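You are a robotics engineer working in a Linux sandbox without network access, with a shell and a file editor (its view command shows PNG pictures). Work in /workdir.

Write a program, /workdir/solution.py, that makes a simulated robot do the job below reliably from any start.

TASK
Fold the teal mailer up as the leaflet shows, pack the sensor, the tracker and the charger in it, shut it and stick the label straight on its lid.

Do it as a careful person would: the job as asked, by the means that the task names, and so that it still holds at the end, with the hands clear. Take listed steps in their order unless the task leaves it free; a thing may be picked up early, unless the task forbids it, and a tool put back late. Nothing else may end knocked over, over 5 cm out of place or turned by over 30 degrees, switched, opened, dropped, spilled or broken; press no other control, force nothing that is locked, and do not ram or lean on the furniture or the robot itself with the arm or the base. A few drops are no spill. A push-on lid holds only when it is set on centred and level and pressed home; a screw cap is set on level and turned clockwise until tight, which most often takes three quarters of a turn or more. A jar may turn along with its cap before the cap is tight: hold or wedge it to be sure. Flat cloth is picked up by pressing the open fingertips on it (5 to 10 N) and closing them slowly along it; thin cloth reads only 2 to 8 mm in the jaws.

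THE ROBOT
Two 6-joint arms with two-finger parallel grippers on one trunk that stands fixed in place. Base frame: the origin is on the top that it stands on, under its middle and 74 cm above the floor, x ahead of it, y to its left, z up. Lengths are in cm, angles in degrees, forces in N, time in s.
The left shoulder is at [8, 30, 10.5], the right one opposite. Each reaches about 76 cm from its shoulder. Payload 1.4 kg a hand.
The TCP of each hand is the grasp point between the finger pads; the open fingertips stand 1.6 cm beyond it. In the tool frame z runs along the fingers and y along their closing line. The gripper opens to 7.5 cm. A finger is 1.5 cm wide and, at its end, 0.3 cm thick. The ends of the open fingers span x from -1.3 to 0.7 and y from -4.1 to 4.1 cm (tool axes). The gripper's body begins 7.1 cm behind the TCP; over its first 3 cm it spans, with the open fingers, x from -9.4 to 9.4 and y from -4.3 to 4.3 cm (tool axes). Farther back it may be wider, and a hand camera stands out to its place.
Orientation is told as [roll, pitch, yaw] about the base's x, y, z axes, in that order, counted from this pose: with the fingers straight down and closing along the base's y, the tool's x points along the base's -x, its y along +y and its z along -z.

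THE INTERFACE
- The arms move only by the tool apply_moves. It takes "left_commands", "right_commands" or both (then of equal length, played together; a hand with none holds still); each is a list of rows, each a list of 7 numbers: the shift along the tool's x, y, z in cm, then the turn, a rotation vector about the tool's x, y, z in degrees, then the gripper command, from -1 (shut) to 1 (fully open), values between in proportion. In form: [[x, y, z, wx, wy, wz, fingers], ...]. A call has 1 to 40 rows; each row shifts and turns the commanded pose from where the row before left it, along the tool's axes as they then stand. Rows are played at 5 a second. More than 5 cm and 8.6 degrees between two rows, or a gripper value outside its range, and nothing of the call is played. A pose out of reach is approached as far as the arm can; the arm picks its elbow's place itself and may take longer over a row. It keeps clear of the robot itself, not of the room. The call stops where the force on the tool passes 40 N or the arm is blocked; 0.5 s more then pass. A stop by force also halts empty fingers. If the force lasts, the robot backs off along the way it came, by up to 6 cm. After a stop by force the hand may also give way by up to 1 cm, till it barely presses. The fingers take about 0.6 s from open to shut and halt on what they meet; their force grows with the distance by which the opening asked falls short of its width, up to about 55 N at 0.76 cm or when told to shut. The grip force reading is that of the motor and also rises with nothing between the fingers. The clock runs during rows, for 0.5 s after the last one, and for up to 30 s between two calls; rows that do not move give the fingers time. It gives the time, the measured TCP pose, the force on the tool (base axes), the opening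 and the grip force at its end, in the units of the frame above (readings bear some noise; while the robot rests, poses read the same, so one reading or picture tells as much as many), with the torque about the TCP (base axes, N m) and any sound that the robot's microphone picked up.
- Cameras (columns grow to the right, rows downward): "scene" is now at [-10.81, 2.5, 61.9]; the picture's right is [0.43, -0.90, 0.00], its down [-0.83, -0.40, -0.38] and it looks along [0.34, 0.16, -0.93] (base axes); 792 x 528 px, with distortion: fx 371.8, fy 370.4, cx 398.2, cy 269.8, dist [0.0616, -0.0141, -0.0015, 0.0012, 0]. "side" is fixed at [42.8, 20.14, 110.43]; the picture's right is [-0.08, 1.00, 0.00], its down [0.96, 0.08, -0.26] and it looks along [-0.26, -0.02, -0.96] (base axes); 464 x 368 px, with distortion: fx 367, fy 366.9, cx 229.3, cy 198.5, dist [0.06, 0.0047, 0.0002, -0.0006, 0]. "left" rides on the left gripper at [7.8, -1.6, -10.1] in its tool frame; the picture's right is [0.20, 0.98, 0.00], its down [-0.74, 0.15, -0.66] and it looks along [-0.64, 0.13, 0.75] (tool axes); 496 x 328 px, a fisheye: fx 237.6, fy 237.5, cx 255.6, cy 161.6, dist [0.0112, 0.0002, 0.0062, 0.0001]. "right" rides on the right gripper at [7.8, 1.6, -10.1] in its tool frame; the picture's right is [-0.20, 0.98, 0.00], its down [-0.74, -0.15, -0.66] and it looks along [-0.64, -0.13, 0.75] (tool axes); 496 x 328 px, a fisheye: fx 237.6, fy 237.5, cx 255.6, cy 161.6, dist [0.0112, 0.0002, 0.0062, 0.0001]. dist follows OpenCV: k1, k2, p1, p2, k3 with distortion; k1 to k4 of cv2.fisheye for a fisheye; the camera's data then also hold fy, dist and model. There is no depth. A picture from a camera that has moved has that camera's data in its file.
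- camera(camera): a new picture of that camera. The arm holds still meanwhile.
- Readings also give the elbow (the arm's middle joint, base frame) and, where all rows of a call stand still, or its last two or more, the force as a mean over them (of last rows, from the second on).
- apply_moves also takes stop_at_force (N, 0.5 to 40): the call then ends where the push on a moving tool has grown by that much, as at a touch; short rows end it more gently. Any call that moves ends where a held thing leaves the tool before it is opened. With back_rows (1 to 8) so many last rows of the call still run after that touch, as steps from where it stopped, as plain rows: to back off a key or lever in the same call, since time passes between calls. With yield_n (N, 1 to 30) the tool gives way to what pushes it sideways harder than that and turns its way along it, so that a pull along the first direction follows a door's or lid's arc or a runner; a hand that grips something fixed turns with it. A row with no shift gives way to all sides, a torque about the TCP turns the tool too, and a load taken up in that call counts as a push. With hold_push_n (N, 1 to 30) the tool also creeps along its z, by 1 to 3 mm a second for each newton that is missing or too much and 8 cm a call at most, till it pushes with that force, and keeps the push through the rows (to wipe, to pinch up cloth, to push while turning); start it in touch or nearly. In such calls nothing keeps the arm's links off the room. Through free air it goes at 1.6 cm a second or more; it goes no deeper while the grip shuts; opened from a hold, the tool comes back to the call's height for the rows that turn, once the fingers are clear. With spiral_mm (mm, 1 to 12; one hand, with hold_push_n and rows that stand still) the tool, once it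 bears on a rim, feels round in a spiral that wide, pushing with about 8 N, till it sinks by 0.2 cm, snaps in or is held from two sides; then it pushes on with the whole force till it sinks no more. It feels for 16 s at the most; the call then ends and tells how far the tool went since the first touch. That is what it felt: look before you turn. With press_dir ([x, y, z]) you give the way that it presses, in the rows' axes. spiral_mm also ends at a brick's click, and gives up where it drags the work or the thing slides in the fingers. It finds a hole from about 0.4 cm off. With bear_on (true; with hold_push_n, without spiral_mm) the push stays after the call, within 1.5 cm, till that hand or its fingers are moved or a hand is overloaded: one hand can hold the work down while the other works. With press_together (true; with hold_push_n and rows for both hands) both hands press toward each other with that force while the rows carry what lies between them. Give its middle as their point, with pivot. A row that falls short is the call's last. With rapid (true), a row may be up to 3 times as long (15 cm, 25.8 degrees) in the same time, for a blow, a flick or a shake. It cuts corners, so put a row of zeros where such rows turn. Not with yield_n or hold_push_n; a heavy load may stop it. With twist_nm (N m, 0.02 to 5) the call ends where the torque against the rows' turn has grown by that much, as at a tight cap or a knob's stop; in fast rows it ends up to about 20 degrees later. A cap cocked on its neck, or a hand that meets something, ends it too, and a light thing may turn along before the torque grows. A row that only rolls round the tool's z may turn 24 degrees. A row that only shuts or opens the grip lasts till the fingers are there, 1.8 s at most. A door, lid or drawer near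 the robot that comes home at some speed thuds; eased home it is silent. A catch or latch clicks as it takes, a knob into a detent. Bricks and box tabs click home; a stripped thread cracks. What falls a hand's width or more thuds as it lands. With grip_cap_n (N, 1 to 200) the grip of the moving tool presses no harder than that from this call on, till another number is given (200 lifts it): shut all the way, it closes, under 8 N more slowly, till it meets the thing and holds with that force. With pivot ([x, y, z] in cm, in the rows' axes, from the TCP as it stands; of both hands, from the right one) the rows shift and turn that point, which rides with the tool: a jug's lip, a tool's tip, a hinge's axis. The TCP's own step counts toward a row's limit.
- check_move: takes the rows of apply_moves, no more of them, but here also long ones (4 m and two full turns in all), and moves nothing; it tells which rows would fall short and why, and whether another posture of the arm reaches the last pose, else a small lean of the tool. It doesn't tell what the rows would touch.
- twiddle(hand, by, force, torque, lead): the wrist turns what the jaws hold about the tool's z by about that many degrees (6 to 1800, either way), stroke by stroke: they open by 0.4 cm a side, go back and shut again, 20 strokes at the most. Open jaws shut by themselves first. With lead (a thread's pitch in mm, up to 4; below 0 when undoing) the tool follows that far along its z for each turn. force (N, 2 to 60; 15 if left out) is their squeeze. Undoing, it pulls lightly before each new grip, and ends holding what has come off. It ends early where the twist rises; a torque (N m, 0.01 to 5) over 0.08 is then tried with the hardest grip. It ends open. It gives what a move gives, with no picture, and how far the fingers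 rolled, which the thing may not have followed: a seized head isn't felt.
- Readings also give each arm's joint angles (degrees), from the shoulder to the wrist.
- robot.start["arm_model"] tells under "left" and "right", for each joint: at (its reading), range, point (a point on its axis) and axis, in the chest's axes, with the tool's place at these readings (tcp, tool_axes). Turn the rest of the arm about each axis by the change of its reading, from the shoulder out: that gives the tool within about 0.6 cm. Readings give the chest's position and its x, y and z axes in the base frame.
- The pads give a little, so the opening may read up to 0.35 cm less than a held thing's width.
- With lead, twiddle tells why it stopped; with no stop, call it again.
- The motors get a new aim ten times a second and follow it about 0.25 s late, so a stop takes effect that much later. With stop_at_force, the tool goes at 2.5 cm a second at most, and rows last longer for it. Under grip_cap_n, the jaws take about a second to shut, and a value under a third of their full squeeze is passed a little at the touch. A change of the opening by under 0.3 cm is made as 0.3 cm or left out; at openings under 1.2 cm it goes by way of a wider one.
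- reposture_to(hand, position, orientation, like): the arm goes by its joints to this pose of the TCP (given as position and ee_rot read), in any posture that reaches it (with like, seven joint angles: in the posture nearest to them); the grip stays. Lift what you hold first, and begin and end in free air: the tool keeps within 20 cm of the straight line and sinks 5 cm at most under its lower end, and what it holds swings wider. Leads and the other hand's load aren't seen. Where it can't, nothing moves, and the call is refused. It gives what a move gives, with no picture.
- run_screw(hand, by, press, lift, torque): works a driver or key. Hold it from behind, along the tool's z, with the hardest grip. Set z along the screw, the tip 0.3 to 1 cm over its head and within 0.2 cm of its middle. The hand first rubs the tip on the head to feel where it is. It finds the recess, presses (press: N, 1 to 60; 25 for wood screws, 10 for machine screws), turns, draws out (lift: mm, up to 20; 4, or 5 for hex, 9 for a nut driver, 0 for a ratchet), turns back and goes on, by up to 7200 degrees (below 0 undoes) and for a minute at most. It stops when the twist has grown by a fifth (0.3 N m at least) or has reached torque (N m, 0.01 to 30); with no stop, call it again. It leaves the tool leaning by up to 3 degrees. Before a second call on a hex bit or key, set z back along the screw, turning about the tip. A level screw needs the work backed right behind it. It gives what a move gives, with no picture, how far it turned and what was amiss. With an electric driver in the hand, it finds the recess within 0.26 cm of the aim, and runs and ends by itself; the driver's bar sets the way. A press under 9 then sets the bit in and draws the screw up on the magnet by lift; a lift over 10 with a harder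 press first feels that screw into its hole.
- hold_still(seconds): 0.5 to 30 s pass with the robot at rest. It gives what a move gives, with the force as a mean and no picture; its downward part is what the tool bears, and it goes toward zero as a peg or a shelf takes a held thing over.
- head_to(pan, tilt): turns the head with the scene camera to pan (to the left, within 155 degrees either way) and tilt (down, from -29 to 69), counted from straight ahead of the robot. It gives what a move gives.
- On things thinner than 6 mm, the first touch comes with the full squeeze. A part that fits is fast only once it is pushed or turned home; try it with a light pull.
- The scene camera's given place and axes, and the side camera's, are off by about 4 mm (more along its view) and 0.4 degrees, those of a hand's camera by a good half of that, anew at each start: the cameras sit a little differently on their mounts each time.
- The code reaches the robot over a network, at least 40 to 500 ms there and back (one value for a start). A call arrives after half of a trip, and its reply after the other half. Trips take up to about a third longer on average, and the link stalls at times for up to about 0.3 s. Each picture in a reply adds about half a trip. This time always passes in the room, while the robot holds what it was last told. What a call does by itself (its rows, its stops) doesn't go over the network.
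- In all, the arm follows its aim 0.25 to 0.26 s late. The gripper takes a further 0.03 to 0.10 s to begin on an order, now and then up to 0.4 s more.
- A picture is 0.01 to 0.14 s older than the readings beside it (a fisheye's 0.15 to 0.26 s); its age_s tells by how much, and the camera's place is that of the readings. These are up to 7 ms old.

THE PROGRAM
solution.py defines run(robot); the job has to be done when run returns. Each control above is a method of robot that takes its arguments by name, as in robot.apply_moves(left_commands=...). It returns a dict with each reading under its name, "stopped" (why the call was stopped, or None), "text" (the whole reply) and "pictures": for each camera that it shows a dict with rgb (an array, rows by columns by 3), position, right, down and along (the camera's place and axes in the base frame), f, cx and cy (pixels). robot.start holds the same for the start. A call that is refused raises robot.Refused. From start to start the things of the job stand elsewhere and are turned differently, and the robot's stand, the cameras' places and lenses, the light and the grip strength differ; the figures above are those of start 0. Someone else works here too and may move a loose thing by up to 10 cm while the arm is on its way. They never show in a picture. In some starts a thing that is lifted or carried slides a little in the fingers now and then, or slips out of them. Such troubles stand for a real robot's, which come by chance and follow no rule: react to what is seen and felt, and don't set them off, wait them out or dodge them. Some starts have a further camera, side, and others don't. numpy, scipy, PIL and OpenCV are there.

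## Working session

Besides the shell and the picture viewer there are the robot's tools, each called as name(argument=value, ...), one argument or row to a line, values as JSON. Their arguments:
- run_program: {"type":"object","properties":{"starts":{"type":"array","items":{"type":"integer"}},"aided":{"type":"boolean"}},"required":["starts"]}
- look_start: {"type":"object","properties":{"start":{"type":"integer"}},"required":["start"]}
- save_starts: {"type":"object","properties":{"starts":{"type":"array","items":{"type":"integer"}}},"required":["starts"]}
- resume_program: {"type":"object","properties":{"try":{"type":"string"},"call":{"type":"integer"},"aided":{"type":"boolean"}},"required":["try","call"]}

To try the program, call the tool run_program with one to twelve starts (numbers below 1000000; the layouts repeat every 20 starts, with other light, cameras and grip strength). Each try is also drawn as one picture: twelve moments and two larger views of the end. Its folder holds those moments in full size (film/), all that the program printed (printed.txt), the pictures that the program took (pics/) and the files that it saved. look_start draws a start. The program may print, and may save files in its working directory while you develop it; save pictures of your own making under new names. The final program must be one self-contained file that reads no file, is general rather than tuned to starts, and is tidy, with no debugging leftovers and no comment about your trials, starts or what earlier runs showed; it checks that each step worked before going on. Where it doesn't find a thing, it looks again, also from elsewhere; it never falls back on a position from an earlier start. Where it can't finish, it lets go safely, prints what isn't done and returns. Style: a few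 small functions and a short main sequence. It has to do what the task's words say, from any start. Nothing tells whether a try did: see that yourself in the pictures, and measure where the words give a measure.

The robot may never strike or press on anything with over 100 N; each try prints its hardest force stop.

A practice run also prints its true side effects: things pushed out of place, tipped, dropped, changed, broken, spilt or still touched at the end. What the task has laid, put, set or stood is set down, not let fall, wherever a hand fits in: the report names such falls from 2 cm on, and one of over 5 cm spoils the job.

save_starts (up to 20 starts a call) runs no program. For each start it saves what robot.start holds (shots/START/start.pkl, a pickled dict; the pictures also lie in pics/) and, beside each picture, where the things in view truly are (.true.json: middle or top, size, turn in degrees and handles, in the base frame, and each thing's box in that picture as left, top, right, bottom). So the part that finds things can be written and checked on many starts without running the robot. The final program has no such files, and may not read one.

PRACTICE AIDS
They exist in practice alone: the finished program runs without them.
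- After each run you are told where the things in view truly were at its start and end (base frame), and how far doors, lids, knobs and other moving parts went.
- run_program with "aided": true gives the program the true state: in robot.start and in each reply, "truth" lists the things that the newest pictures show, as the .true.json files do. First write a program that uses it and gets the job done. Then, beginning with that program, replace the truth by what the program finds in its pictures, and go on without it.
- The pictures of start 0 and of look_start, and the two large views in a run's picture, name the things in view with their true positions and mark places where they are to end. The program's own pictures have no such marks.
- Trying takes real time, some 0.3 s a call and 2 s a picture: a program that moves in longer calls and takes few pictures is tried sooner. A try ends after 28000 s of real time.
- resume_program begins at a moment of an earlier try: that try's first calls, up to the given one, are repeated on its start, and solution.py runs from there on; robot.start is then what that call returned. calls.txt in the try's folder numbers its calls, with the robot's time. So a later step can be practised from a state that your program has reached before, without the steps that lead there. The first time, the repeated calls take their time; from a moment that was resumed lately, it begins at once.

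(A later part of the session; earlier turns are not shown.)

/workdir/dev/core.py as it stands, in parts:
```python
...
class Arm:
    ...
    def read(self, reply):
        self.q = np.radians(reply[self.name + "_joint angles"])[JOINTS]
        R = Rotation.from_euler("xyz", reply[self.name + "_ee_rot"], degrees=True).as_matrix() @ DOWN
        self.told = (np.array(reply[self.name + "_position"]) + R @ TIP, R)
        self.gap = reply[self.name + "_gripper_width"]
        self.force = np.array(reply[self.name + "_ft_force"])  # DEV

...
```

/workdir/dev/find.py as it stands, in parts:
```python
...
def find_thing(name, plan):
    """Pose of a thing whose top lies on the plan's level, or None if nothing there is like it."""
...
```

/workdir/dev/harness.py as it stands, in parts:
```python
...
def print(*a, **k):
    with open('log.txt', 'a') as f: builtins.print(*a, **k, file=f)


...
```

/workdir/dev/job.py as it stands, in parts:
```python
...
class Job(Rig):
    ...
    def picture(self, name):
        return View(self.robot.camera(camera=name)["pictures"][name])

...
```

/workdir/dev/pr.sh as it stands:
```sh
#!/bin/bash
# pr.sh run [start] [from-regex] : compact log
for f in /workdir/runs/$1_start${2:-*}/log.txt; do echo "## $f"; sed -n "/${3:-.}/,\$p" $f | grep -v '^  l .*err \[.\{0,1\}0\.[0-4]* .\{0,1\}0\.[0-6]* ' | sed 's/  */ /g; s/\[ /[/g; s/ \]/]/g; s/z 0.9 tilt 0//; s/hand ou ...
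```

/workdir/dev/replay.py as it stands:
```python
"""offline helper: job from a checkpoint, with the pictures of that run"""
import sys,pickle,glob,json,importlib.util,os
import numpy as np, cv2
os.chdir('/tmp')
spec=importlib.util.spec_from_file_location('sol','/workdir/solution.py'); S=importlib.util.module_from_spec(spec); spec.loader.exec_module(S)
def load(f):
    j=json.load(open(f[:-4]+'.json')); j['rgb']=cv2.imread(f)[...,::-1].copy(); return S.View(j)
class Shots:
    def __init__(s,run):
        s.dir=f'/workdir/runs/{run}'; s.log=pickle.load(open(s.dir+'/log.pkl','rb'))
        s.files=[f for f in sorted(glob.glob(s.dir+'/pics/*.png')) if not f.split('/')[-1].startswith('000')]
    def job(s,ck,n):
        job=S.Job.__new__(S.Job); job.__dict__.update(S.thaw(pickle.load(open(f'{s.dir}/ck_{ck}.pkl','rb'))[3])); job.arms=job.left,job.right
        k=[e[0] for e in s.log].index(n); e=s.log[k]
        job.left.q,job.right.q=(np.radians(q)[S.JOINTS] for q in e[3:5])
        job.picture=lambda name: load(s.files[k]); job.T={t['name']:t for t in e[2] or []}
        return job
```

```bash
cd /workdir; dev/pr.sh 046 16 '== 1.2' | sed -n '1,22p'; dev/pr.sh 046 16 '== 5.3'; dev/pr.sh 046 19 '== 3.2' | head -60
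```

```text
## /workdir/runs/046_start16/log.txt
== 1.2 the tracker lies in the way call 58 t 120.1 cpu 16
 F 59 charger scene [6.7 -9.5 127.6] err [-0.3 0.1 -0.4]  
 F 62 charger right [6.9 -9.6 128.3] err [-0.1 -0. 0.3]  
 67 140.7 r aim [21.7 -11.9 1.8] err [1.7 0.8 -0.1] [2. -4. 0.] F [-5. -2. 2.] w 0.0
 F 71 charger scene [22.7 -11.2 127.7] err [-0.4 0.1 0.7]  
 AGAIN 2 the charger lies in the way
 F 72 charger scene [22.7 -11.2 127.4] err [-0.4 0.1 0.4]  
 F 76 charger right [23.2 -11.7 126.2] err [0.1 -0.4 -0.8]  
 80 168.3 charger r aim [23.2 -11.7 0.5] err [0.1 0. 0.1] [0. -0. -0.] F [-2. -0. 4.] w 4.32
 ! 82 171.2 stopped: stopped in row 1 (right hand): the held thing left the tool; the commanded pose is now the
Starting this step again: the charger is not in the fingers.
 AGAIN 3 the charger lies in the way
 F 89 charger scene [25.7 -13.3 95.8] err [-0.4 0.1 -0.2]  
 F 92 charger right [25.8 -13.9 96.3] err [-0.3 -0.5 0.3]  
 94 199.4 charger r aim [25.8 -13.9 0.5] err [0.1 -0. -0.] [-0. 0. 0.] F [-2. 0. 4.] w 4.3
 99 210.1 down r aim [29.4 -28. 0.5] err [-0.3 -0.1 -0.1] [-0. 1. -0.] F [-0. 0. 6.] w 4.3
 F 103 charger scene [29.2 -27.8 -1.9] err [-0.5 0.2 -1.9]  
== 1.3 the charger lies in the way call 104 t 220.6 cpu 30
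 108 232.0 r aim [26.4 9.9 0.3] err [0.1 0.5 0.1] [1. 0. -0.] F [-0. 9. 8.] w 4.48
 116 251.8 r aim [8.7 2.8 -0.4] is [9.6 2.9 -0.5] rot 1 F [8. -3. 1.] w 3.92
 117 253.7 r aim [6.7 2.8 5.1] is [7.9 2.9 4.] rot 1 F [11. -2. -2.] w 3.94
## /workdir/runs/046_start16/log.txt
== 5.3 the tuck flap does not stay be call 370 t 925.4 cpu 59
 F 374 label scene None true [-0.7, 49.0, 7.5] -33.0 z 7.5 tilt 0 
 F 376 label scene None true [-0.7, 49.0, 7.5] -33.0 z 7.5 tilt 0 
 F 378 label left None true [-0.7, 49.0, 7.5] -33.0 z 7.5 tilt 0 
STUCK Stuck('the label is not to be seen') 378
## /workdir/runs/046_start19/log.txt
== 3.2 an ear does not stay in call 239 t 611.9 cpu 42
 ! 261 649.7 stopped: stopped in row 5 (left hand): the held thing left the tool; the commanded pose is now the 
 ! 263 652.9 stopped: stopped in row 4 (left hand): the held thing left the tool; the commanded pose is now the 
 264 655.1 l aim [0. 9.5 1.6] is [-1. 10.2 1.6] rot 3 F [1. -1. 24.] w 0.85
 T 265 box [32.5 0.4 -2.] z 0.2 tilt 0 front 91 back 86 outer+ 90 top+ 68 inner+ 112 fe+ 90 be+ 90 fe- 94 be- 94
 269 663.8 l aim [0. 9.5 3.2] is [-1. 10. 3.8] rot 2 F [2. -1. 27.] w 1.05
 T 270 box [32.4 0.4 -1.] z 0.2 tilt 0 front 90 back 86 outer+ 90 top+ 69 inner+ 106 fe+ 92 be+ 92 fe- 94 be- 94
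 ! 274 670.7 stopped: stopped in row 1 (right hand): the force on the tool passed its limit at 40 N (the reading stops so far: 1, the hardest at 40 N
Starting this step again: the arm was held up (stopped in row 1 (right hand): the force on the tool passed its limit at 40 N (the readings are from after the stop); the commanded pose is now the measured one).
 ! 275 673.7 stops so far: 1, the hardest at 40 N
   (+2 more)
 L 278 682.0 [1.9] [31.8 0.3 -1.3] err [-0.3 -0.2 0.7] front 91/90? fe+ 98/89 fe- 97/94? back 94/85? lid -57/-45? be+ 93/88 be- 90/93? outer+ 54/52 top+ 53/53 inner+ 62/63
 AGAIN 2 a side wall has not locked
 ! 279 688.3 stops so far: 1, the hardest at 40 N
   (+20 more)
 300 722.4 l aim [0. 9.5 -0.6] is [-1. 13. 2.3] rot 7 F [2. 4. 37.] w 1.6
 T 301 box [32. 0.4 -2.] z 0.2 tilt 0 front 90 back 92 top+ 138 inner+ -16 fe+ 89 be+ 51 fe- 94 be- 93
 ! 302 724.4 stops so far: 1, the hardest at 40 N
   (+2 more)
 ! 305 732.5 stopped: stopped in row 10 (left hand): the held thing left the tool; the commanded pose is now the stops so far: 1, the hardest at 40 N
 ! 306 733.8 stops so far: 1, the hardest at 40 N
 306 733.8 l aim [0. 9.5 1.] is [-1. 14.5 0.2] rot 13 F [-2. 9. 8.] w 0.88
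 T 307 box [32. -0.2 -2.] z 0.2 tilt 0 front 90 back 89 top+ 134 inner+ -22 fe+ 89 be+ 73 fe- 94 be- 93
 ! 308 736.4 stopped: stopped in row 2 (left hand): the held thing left the tool; the commanded pose is now the stops so far: 1, the hardest at 40 N
 ! 309 737.6 stops so far: 1, the hardest at 40 N
   (+3 more)
 312 744.6 l aim [0. 9.5 -0.8] is [-1.2 14.1 -0.1] rot 11 F [5. 7. 25.] w 0.85
 T 313 box [31.9 -0.8 -2.] z 0.2 tilt 0 front 90 back 88 top+ 113 inner+ -7 fe+ 89 be+ 73 fe- 94 be- 93
 ! 314 746.5 stops so far: 1, the hardest at 40 N
   (+2 more)
 ! 317 752.7 stopped: stopped in row 1 (left hand): the held thing left the tool; the commanded pose is now the stops so far: 1, the hardest at 40 N
 ! 318 755.5 stopped: stopped in row 10 (left hand): the force on the tool passed its limit at 40 N (the reading stops so far: 2, the hardest at 40 N
Starting this step again: the arm was held up (stopped in row 10 (left hand): the force on the tool passed its limit at 40 N (the readings are from after the stop); the commanded pose is now the measured one).
 ! 319 758.9 stops so far: 2, the hardest at 40 N
   (+2 more)
 L 322 767.0 [3.0, 1.4] [31.1 -1. -2.5] err [-0.3 -0.3 0.5] front 90/90? fe+ 95/89? fe- 94/94 back 88/84? lid -50/-45? be+ 90/76 be- 92/93? outer+ 20/17 top+ 97/87 inner+ 94/-3
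 AGAIN 3 a side wall has not locked
 ! 323 774.0 stops so far: 2, the hardest at 40 N
   (+10 more)
 334 791.6 l aim [0. 9.5 1.6] is [1.4 9.8 -0.] rot 3 F [-0. -0. 13.] w 0.88
 T 335 box [31.4 -0.7 -3.] z 0.2 tilt 0 front 77 back 84 outer+ 11 top+ 86 inner+ -3 fe+ 92 be+ 91 fe- 94 be- 93
 ! 336 793.3 stops so far: 2, the hardest at 40 N
   (+3 more)
 339 800.1 l aim [0. 9.5 3.2] is [0. 10.1 0.1] rot 3 F [1. 0. 6.] w 0.71
 T 340 box [31.4 -0.7 -3.] z 0.2 tilt 0 front 76 back 84 outer+ 10 top+ 86 inner+ -3 fe+ 88 be+ 87 fe- 94 be- 93
 ! 341 802.1 stops so far: 2, the hardest at 40 N
   (+3 more)
 344 808.5 l aim [0. 9.5 1.4] is [0.1 9.8 -0.] rot 2 F [2. -1. 17.] w 0.85
 T 345 box [31.4 -0.7 -3.] z 0.2 tilt 0 front 76 back 84 outer+ 5 top+ 85 inner+ -3 fe+ 88 be+ 88 fe- 94 be- 93
 ! 346 810.2 stops so far: 2, the hardest at 40 N
   (+3 more)
 349 817.2 l aim [0. 9.5 3.2] is [0.7 10. 0.3] rot 3 F [0. 1. 4.] w 0.88
 T 350 box [31.4 -0.7 -3.] z 0.2 tilt 0 front 78 back 84 outer+ 12 top+ 85 inner+ -3 fe+ 86 be+ 88 fe- 94 be- 93
 ! 351 819.4 stops so far: 2, the hardest at 40 N
   (+3 more)
 354 826.0 l aim [0. 9.5 1.6] is [-0. 10. -0.] rot 2 F [2. 1. 14.] w 0.85
 T 355 box [31.5 -0.7 -3.] z 0.2 tilt 0 front 78 back 84 outer+ 4 top+ 85 inner+ -2 fe+ 88 be+ 88 fe- 94 be- 93
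 ! 356 828.0 stops so far: 2, the hardest at 40 N
   (+3 more)
```

```bash
cd /workdir/dev; cat > lv.py <<'E'
from replay import *
run,ck=sys.argv[1:3]; sh=Shots(run); out=[]
for n in map(int,sys.argv[3:]):
    job=sh.job(ck,n); e=[e for e in sh.log if e[0]==n][0]; arm=job.left if e[1]=='left' else None
    plan=job.plan((10,52),26,S.FEEDER_TOP,arm); t=S.find_thing('label',plan); print(n,t and (t.x,t.y,t.yaw),plan.dbg[:4])
    im=np.hstack([plan.rgb[...,::-1],np.dstack([plan.heed*60,plan.dbg[4]*255,plan.dbg[5]*255])]).clip(0,255).astype(np.uint8)
    out.append(np.hstack([cv2.resize(job.picture('').rgb[...,::-1],(480,320)),cv2.resize(im,(640,320))]))
cv2.imwrite('/tmp/v.png',np.vstack(out))
E
python3 lv.py 046_start16 5_3 374 376 378; grep -n 'label' ../runs/046_start0/log.txt | cut -c1-150
```

```text
374 None (np.float32(0.19089961), np.float32(0.9887739), np.float32(0.57774365), np.float32(14.717581))
376 None (np.float32(0.18723351), np.float32(0.9941524), np.float32(0.5821082), np.float32(14.78882))
378 None (np.float32(0.29465216), np.float32(0.9393161), np.float32(0.5260784), np.float32(5.1036544))
159:  F 460 label scene None true [14.0, 58.0, 7.5] -19.0 z 7.5 tilt 0 
160:  F 462 label scene None true [14.0, 58.0, 7.5] -19.0 z 7.5 tilt 0 
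161:  F 464 label left [ 13.8  59.4 160.3] err [-0.2  1.4 -0.7] z 7.5 tilt 0 
203:  F 559 label scene None true [14.0, 58.0, 7.5] -19.0 z 7.5 tilt 0 
204:  F 561 label scene None true [14.0, 58.0, 7.5] -19.0 z 7.5 tilt 0 
205:  F 563 label left None true [14.0, 58.0, 7.5] -19.0 z 7.5 tilt 0 
206:Starting this step again: the label is not to be seen.
208:  AGAIN 2 the label is not on the lid
209:  F 567 label scene None true [14.0, 58.0, 7.5] -19.0 z 7.5 tilt 0 
210:  F 569 label scene None true [14.0, 58.0, 7.5] -19.0 z 7.5 tilt 0 
211:  F 571 label left [ 13.7  59.4 161. ] err [-0.3  1.4 -0. ] z 7.5 tilt 0 
218:  F 592 label scene [ 27.4  -4.6 123.3] err [-0.1 -0.4 -1.7] z 6.4 tilt 2 
219:== 8.1 the label is not on the lid call 593 t 1250.3 cpu 107
220:  F 594 label scene [ 27.4  -4.6 123.1] err [-0.1 -0.4 -1.9] z 6.4 tilt 2 
229:  F 613 label scene [ 27.4  -4.6 123.3] err [-0.1 -0.4 -1.7] z 6.4 tilt 2 
230:== 9.0 stick_label call 614 t 1293.9 cpu 109
```

View /tmp/v.png

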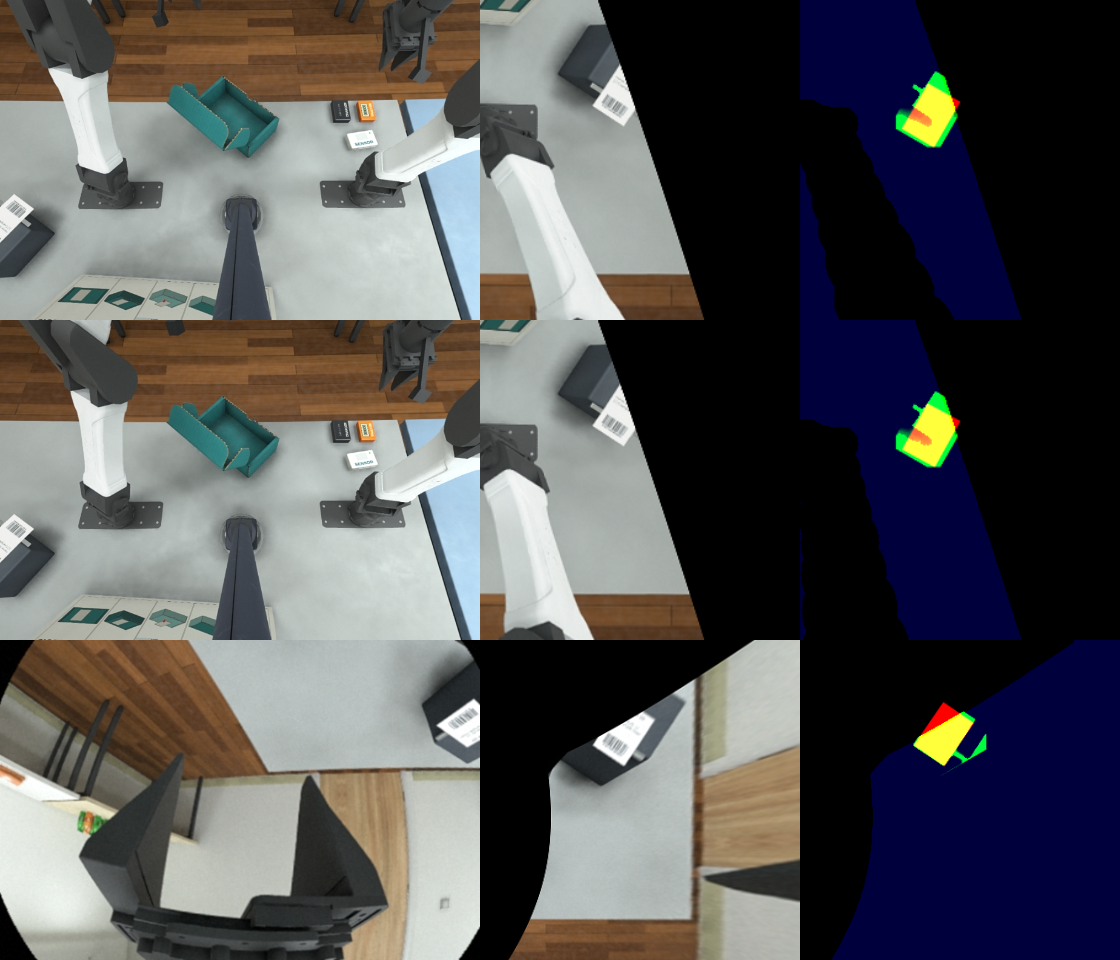

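```bash
cd /workdir; grep REFUSED runs/046_start3/log.txt | python3 -c "
import sys,re,ast
t=sys.stdin.read(); d=ast.literal_eval(t[t.index('[('):]); print([(a,len(r)) for a,r in d]); print(d[0][1][-3:], d[-1][1][:3])"; tail -4 runs/043_start5/calls.txt; ls -la --time-style=full-iso runs/046_start3/ | awk '{print $7,$9}' | sort | tail -8;  ls -la --time-style=full-iso runs/046_start13/ | awk '{print $7,$9}' | sort | tail -14; dev/pr.sh 046 0 '== 1.3' | head -42
```

```text
[('left', 37), ('right', 37)]
[[0.35, 0.74, -0.27, 0.19, 1.08, -3.88, -0.79], [0.3, 0.76, -0.26, 0.19, 1.08, -3.88, -0.79], [0.0, -0.0, -0.0, 0.0, 0.0, 0.0, -0.79]] [[1.13, -0.27, -0.86, 1.68, 2.05, 4.01, -0.2], [1.14, -0.38, -0.81, 1.68, 2.05, 4.01, -0.2], [1.44, -0.48, -1.18, 2.29, 2.28, 5.84, -0.2]]
475 1029.6 s apply_moves
476 1031.6 s apply_moves
477 1033.3 s apply_moves
478 1034.8 s apply_moves
09:45:23.678973626 .
09:45:23.678973626 ck_8_1.pkl
09:45:23.679154436 ck_8_1.mark
09:45:23.684614058 log.pkl
09:45:54.995372169 pics
09:45:55.312615214 log.txt
09:45:55.645621531 .link
10:11:49.688672025 ..
09:18:13.402450858 ck_7_1.mark
09:19:00.348556188 fit_0497.jpg
09:19:47.408818905 fit_0510.jpg
09:19:50.057753277 ck_8_1.pkl
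09:19:50.057917657 ck_8_1.mark
09:20:41.823117732 fit_0532.jpg
09:20:43.175574591 pics
09:20:44.676313171 ck_9_0.pkl
09:20:44.676494521 ck_9_0.mark
09:20:44.680560002 log.txt
09:20:44.684560002 log.pkl
09:21:23.768561430 film
09:21:23.896561435 .
10:11:49.688672025 ..
## /workdir/runs/046_start0/log.txt
== 1.3 the charger lies in the way call 103 t 166.3 cpu 27
 108 177.6 r aim [29.1 12.9 0.3] err [1.5 -0.5 0.7] [-1. -2. -1.] F [-6. -10. -2.] w 4.5
 l 111 183.4 [1.1] [22.7 16.5 9.2] err [0. -0.2 -0.8]
 AGAIN 2 the blank would not slide to the table's edge
 l 115 190.9 [0.9] [22.7 16.5 9.2] err [0. -0.2 -0.8]
 116 195.1 r aim [29.1 13. 0.3] err [1.7 -0.4 0.6] [-1. -2. -1.] F [-7. -8. -1.] w 4.5
 l 119 200.9 [1.1] [22.7 16.5 9.2] err [0. -0.2 -0.8]
 AGAIN 3 the blank would not slide to the table's edge
 l 123 208.5 [0.9] [22.7 16.5 9.2] err [0. -0.2 -0.8]
 124 212.8 r aim [29.1 13. 0.3] err [1.9 -0.6 0.5] [-1. -2. -2.] F [-6. -8. -1.] w 4.5
 l 127 218.7 [1.1] [22.8 16.5 9.2] err [0. -0.2 -0.8]
 AGAIN 4 the blank would not slide to the table's edge
 132 230.4 r aim [29. 12.9 0.3] err [1.9 -0.5 0.4] [-1. -2. -1.] F [-5. -7. -0.] w 4.5
 l 135 236.3 [1.1] [23. 16.4 9.3] err [0. -0.3 -0.7]
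 AGAIN 5 the blank would not slide to the table's edge
 l 139 243.9 [0.9] [23. 16.5 9.3] err [0. -0.2 -0.7]
 140 247.9 r aim [28.9 12.9 0.3] err [1.7 -0.5 0.5] [-1. -2. -1.] F [-6. -9. -2.] w 4.5
 l 143 253.8 [1.1] [23.1 16.4 9.3] err [-0. -0.3 -0.7]
Starting this step again: the blank would not slide to the table's edge.
 l 144 253.8 [1.2] [23.1 16.4 9.3] err [-0. -0.3 -0.7]
 AGAIN 2 the front wall does not stand
 l 148 261.7 [0.9] [23.1 16.4 9.3] err [0. -0.3 -0.7]
 149 265.7 r aim [28.8 12.9 0.3] err [1.9 -0.5 0.4] [-1. -2. -2.] F [-6. -9. -1.] w 4.5
 l 152 271.5 [1.1] [23.1 16.4 9.3] err [0. -0.3 -0.7]
 AGAIN 2 the blank would not slide to the table's edge
 157 283.2 r aim [28.8 13. 0.3] err [1.2 -0.2 0.2] [-0. -1. -1.] F [-5. -7. 0.] w 4.5
 l 160 289.0 [1.2] [25.9 15.9 9.7] err [-0. -0.3 -0.3]
 AGAIN 3 the blank would not slide to the table's edge
 l 164 296.5 [0.8] [25.9 15.9 9.6] err [0. -0.3 -0.4]
 165 299.7 r aim [27. 13.1 0.3] err [1.6 -0.7 0.3] [-1. -1. -1.] F [-4. -9. -1.] w 4.5
 l 168 306.4 [1.2] [26.1 15.8 9.6] err [0. -0.3 -0.4]
 AGAIN 4 the blank would not slide to the table's edge
 l 172 313.9 [1.0] [26.1 15.8 9.6] err [0. -0.3 -0.4]
 173 317.2 r aim [26.8 13.2 0.3] err [1.6 -0.5 0.3] [-1. -1. -1.] F [-4. -9. -2.] w 4.5
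 l 176 323.9 [1.3] [26.6 15.6 9.7] err [0. -0.3 -0.3]
 l 180 331.6 [0.9] [26.6 15.6 9.7] err [0. -0.3 -0.3]
 183 336.4 l aim [8.7 2.8 -0.4] is [9.1 2.5 -0.5] rot 1 F [6. 2. -1.] w 4.0
 184 338.0 l aim [6.7 2.8 5.1] is [8.1 2.4 4.5] rot 3 F [10. 0. -2.] w 4.03
 arc 47/4.8 70/4.4 99/4.4 106/4.4 128/4.4 136/4.5 143/4.5 149/4.6
 193 356.4 l aim [-0.4 3.2 4.3] is [-0.1 3.3 3.7] rot 1 F [7. 1. 11.] w 4.01
 ? IK left 0.3 [-2. 17. 97. 86. 39. -71.]
```

```bash
cd /workdir; dev/pr.sh 046 12 '== 5.3' | head -36; dev/pr.sh 046 12 | grep -B3 -A3 'down r' | head -8;  dev/pr.sh 046 8 '== 1.2' | head -16; dev/pr.sh 046 10 '== 1.2' | head -18
```

```text
## /workdir/runs/046_start12/log.txt
== 5.3 the tuck flap does not stay be call 430 t 958.7 cpu 69
 F 432 label scene [15. 51.7 148.6] err [0.1 -0.1 -0.4] z 7.5 tilt 0 
grip right 0 [0. 0.17 -0.98] 1 1
 l 435 968.7 [1.1] [25.9 1.9 -44.] err [-0.6 -0.2 -0.]
 pinch 0.22
 442 979.6 r aim [28.8 -10.6 3.] err [-0.1 0.1 0.] [0. 0. 1.] F [0. 1. 2.] w 0.22
 L 445 986.3 [2.1] [25.4 -5.8 -54.9] err [-0.5 -0.1 0.1] lid -36/-38? tuck 72/75
 F 446 sensor scene [20. -32.1 114.8] err [-0.3 -0.1 -0.2]  
 F 447 sensor scene [20. -32.1 114.9] err [-0.3 -0.1 -0.1]  
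 F 450 sensor right None true [20.3, -32.0, 0.9] -65.0  
 454 1003.1 sensor r aim [20. -32.1 0.5] err [0. 0.1 0.] [-0. -0. -0.] F [-1. -2. 3.] w 4.42
 458 1010.2 down r aim [20.9 -32. 0.5] err [0.2 -0.3 -0.1] [-1. -0. -0.] F [0. -1. 5.] w 4.42
Starting this step again: the sensor had to be turned first.
 ? IK right 0.4 [-42. -11. 114. 89. 77. 37.]
 L 462 1019.2 [1.8] [25.4 -5.9 -54.7] err [-0.5 -0.2 0.3] lid -36/-38? tuck 72/75
 AGAIN 2 the sensor is not in the mailer
 F 463 sensor scene [20.8 -32.3 98.9] err [-0.4 0. -0.1]  
 F 464 sensor scene [20.8 -32.3 99.1] err [-0.4 0. 0.1]  
 F 466 sensor right [20.7 -32. 99.1] err [-0.5 0.3 0.1]  
 468 1034.3 r aim [22.9 -20.8 1.8] err [0.7 0.4 -0.4] [0. -2. 0.] F [-4. -2. -1.] w 0.0
Starting this step again: the sensor had to be turned first.
 L 472 1042.8 [1.9] [25.4 -5.9 -55.] err [-0.5 -0.2 -0.] lid -36/-39? tuck 73/75
 AGAIN 3 the sensor is not in the mailer
 F 473 sensor scene [22.8 -22.9 98.3] err [-0.3 -0.1 -0.7]  
 F 476 sensor right [23. -23.6 100.3] err [-0.1 -0.8 1.3]  
 481 1059.0 sensor r aim [23. -23.6 0.5] err [0.1 -0. 0.3] [0. 0. -0.] F [0. -0. 5.] w 4.37
 L 484 1062.1 [1.9] [25.5 -5.9 -54.9] err [-0.4 -0.2 0.1] lid -36/-39 tuck 73/75?
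 488 1070.5 down r aim [29.5 -2.5 0.8] err [-0.1 -0.1 0.8] [-0. 0. -0.] F [0. -1. 13.] w 4.37
 L 492 1081.7 [6.1, 6.1, 5.9, 5.9] [25.4 -5.8 -54.8] err [-0.5 -0.1 0.2] lid -36/-39? tuck 72/75
 F 493 sensor scene None true [28.9, -2.1, 1.2] -56.0 z 1.2 tilt 0 
== 6.1 the sensor is not in the maile call 494 t 1086.9 cpu 89
 F 495 charger scene [29.1 -28. -4.5] err [-0.4 0. -1.5]  
 F 498 charger right None true [29.5, -28.0, 0.9] -3.0  
 501 1099.3 charger r aim [29.1 -28. 0.5] err [0.1 -0. -0.1] [-0. -0. 0.] F [-2. -0. 4.] w 4.31
 L 504 1102.3 [6.1, 6.7, 6.2, 6.1] [25.4 -5.8 -54.8] err [-0.5 -0.1 0.2] lid -36/-39? tuck 72/75?
 F 19 sensor scene [21.8 -15.4 73.4] err [-0.3 -0.2 -0.6]  
 F 24 sensor right [22. -15.8 72.7] err [-0.1 -0.6 -1.3]  
 27 42.8 sensor r aim [22. -15.8 0.5] err [0.2 0.2 0.3] [0. -0. 0.] F [-1. 0. 5.] w 4.42
 35 58.8 down r aim [20.9 -32. 0.5] err [-0.8 0.3 0.2] [1. 2. -0.] F [-0. 0. 8.] w 4.4
 F 39 sensor scene [20. -32.1 114.] err [-0.3 -0.1 -1.]  
== 1.1 the sensor lies in the way call 40 t 70.9 cpu 10
 F 41 tracker scene [12.9 -16.7 86.2] err [-0.1 -0.3 -0.8]  
--
## /workdir/runs/046_start8/log.txt
== 1.2 the tracker lies in the way call 60 t 106.7 cpu 16
 F 61 charger scene [13.1 -0.7 131.4] err [-0.3 -0.2 0.4]  
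 F 65 charger right [13.4 -0.7 130.8] err [0. -0.2 -0.2]  
 70 123.9 charger r aim [13.4 -0.7 0.5] err [-0.1 0.4 0.5] [1. -0. -0.] F [1. -0. 6.] w 4.3
 ! 72 126.2 stopped: stopped in row 1 (right hand): the held thing left the tool; the commanded pose is now the
Starting this step again: the charger is not in the fingers.
 l 78 141.0 [0.9] [24.9 21. 4.9] err [-0. -0.1 -0.1]
 AGAIN 2 the charger lies in the way
 F 79 charger scene [13.8 0.3 139.7] err [-0.3 -0.2 -0.3]  
 F 82 charger right [14.1 0.2 139.6] err [0. -0.3 -0.4]  
 84 156.3 charger r aim [14.1 0.2 0.5] err [0.1 0.2 0.1] [1. -0. 1.] F [-2. -0. 4.] w 4.3
 89 169.1 down r aim [29.6 -28. 0.5] err [-0.4 0. -0.3] [0. 1. -0.] F [0. 1. 6.] w 4.3
 l 92 174.5 [0.9] [24.9 21. 4.9] err [-0. -0.1 -0.1]
 F 93 charger scene [29.3 -28.1 -0.3] err [-0.2 -0.2 -0.3]  
== 1.3 the charger lies in the way call 94 t 178.4 cpu 25
## /workdir/runs/046_start10/log.txt
== 1.2 the tracker lies in the way call 55 t 99.4 cpu 16
 F 56 charger scene [3.4 -10.9 113.] err [-0.1 0.1 -1.]  
 F 59 charger right [3.3 -11. 112.6] err [-0.2 0. -1.4]  
 61 114.1 r aim [18.3 -11.8 1.8] err [1.4 0.4 -0.2] [1. -3. -0.] F [-4. 0. 2.] w 0.0
 F 65 charger scene [19.7 -11. 113.3] err [-0.3 -0. -0.7]  
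 AGAIN 2 the charger lies in the way
 F 66 charger scene [19.7 -11. 113.5] err [-0.3 0. -0.5]  
 F 69 charger right [20.1 -11.4 115.1] err [0.1 -0.4 1.1]  
 71 137.7 charger r aim [20.1 -11.4 0.5] err [-0.1 0. 0.2] [0. 0. 0.] F [-2. -0. 4.] w 4.33
Starting this step again: the charger is not in the fingers.
 ! 73 139.6 stopped: stopped in row 1 (right hand): the held thing left the tool; the commanded pose is now the
 AGAIN 3 the charger lies in the way
 F 77 charger scene [25.3 -14.2 78.9] err [-0.3 0. -1.1]  
 F 81 charger right [25.2 -14.7 79.] err [-0.4 -0.5 -1.]  
 85 165.3 charger r aim [25.2 -14.7 0.5] err [-0.1 -0. 0.] [-0. 0. -1.] F [1. 1. 4.] w 4.33
 90 173.8 down r aim [29.5 -28. 0.5] err [-0.4 -0.1 -0.1] [-0. 1. -0.] F [-1. 2. 8.] w 4.33
 F 94 charger scene [29.8 -27.9 1.3] err [-0.4 0.2 0.3]  
```

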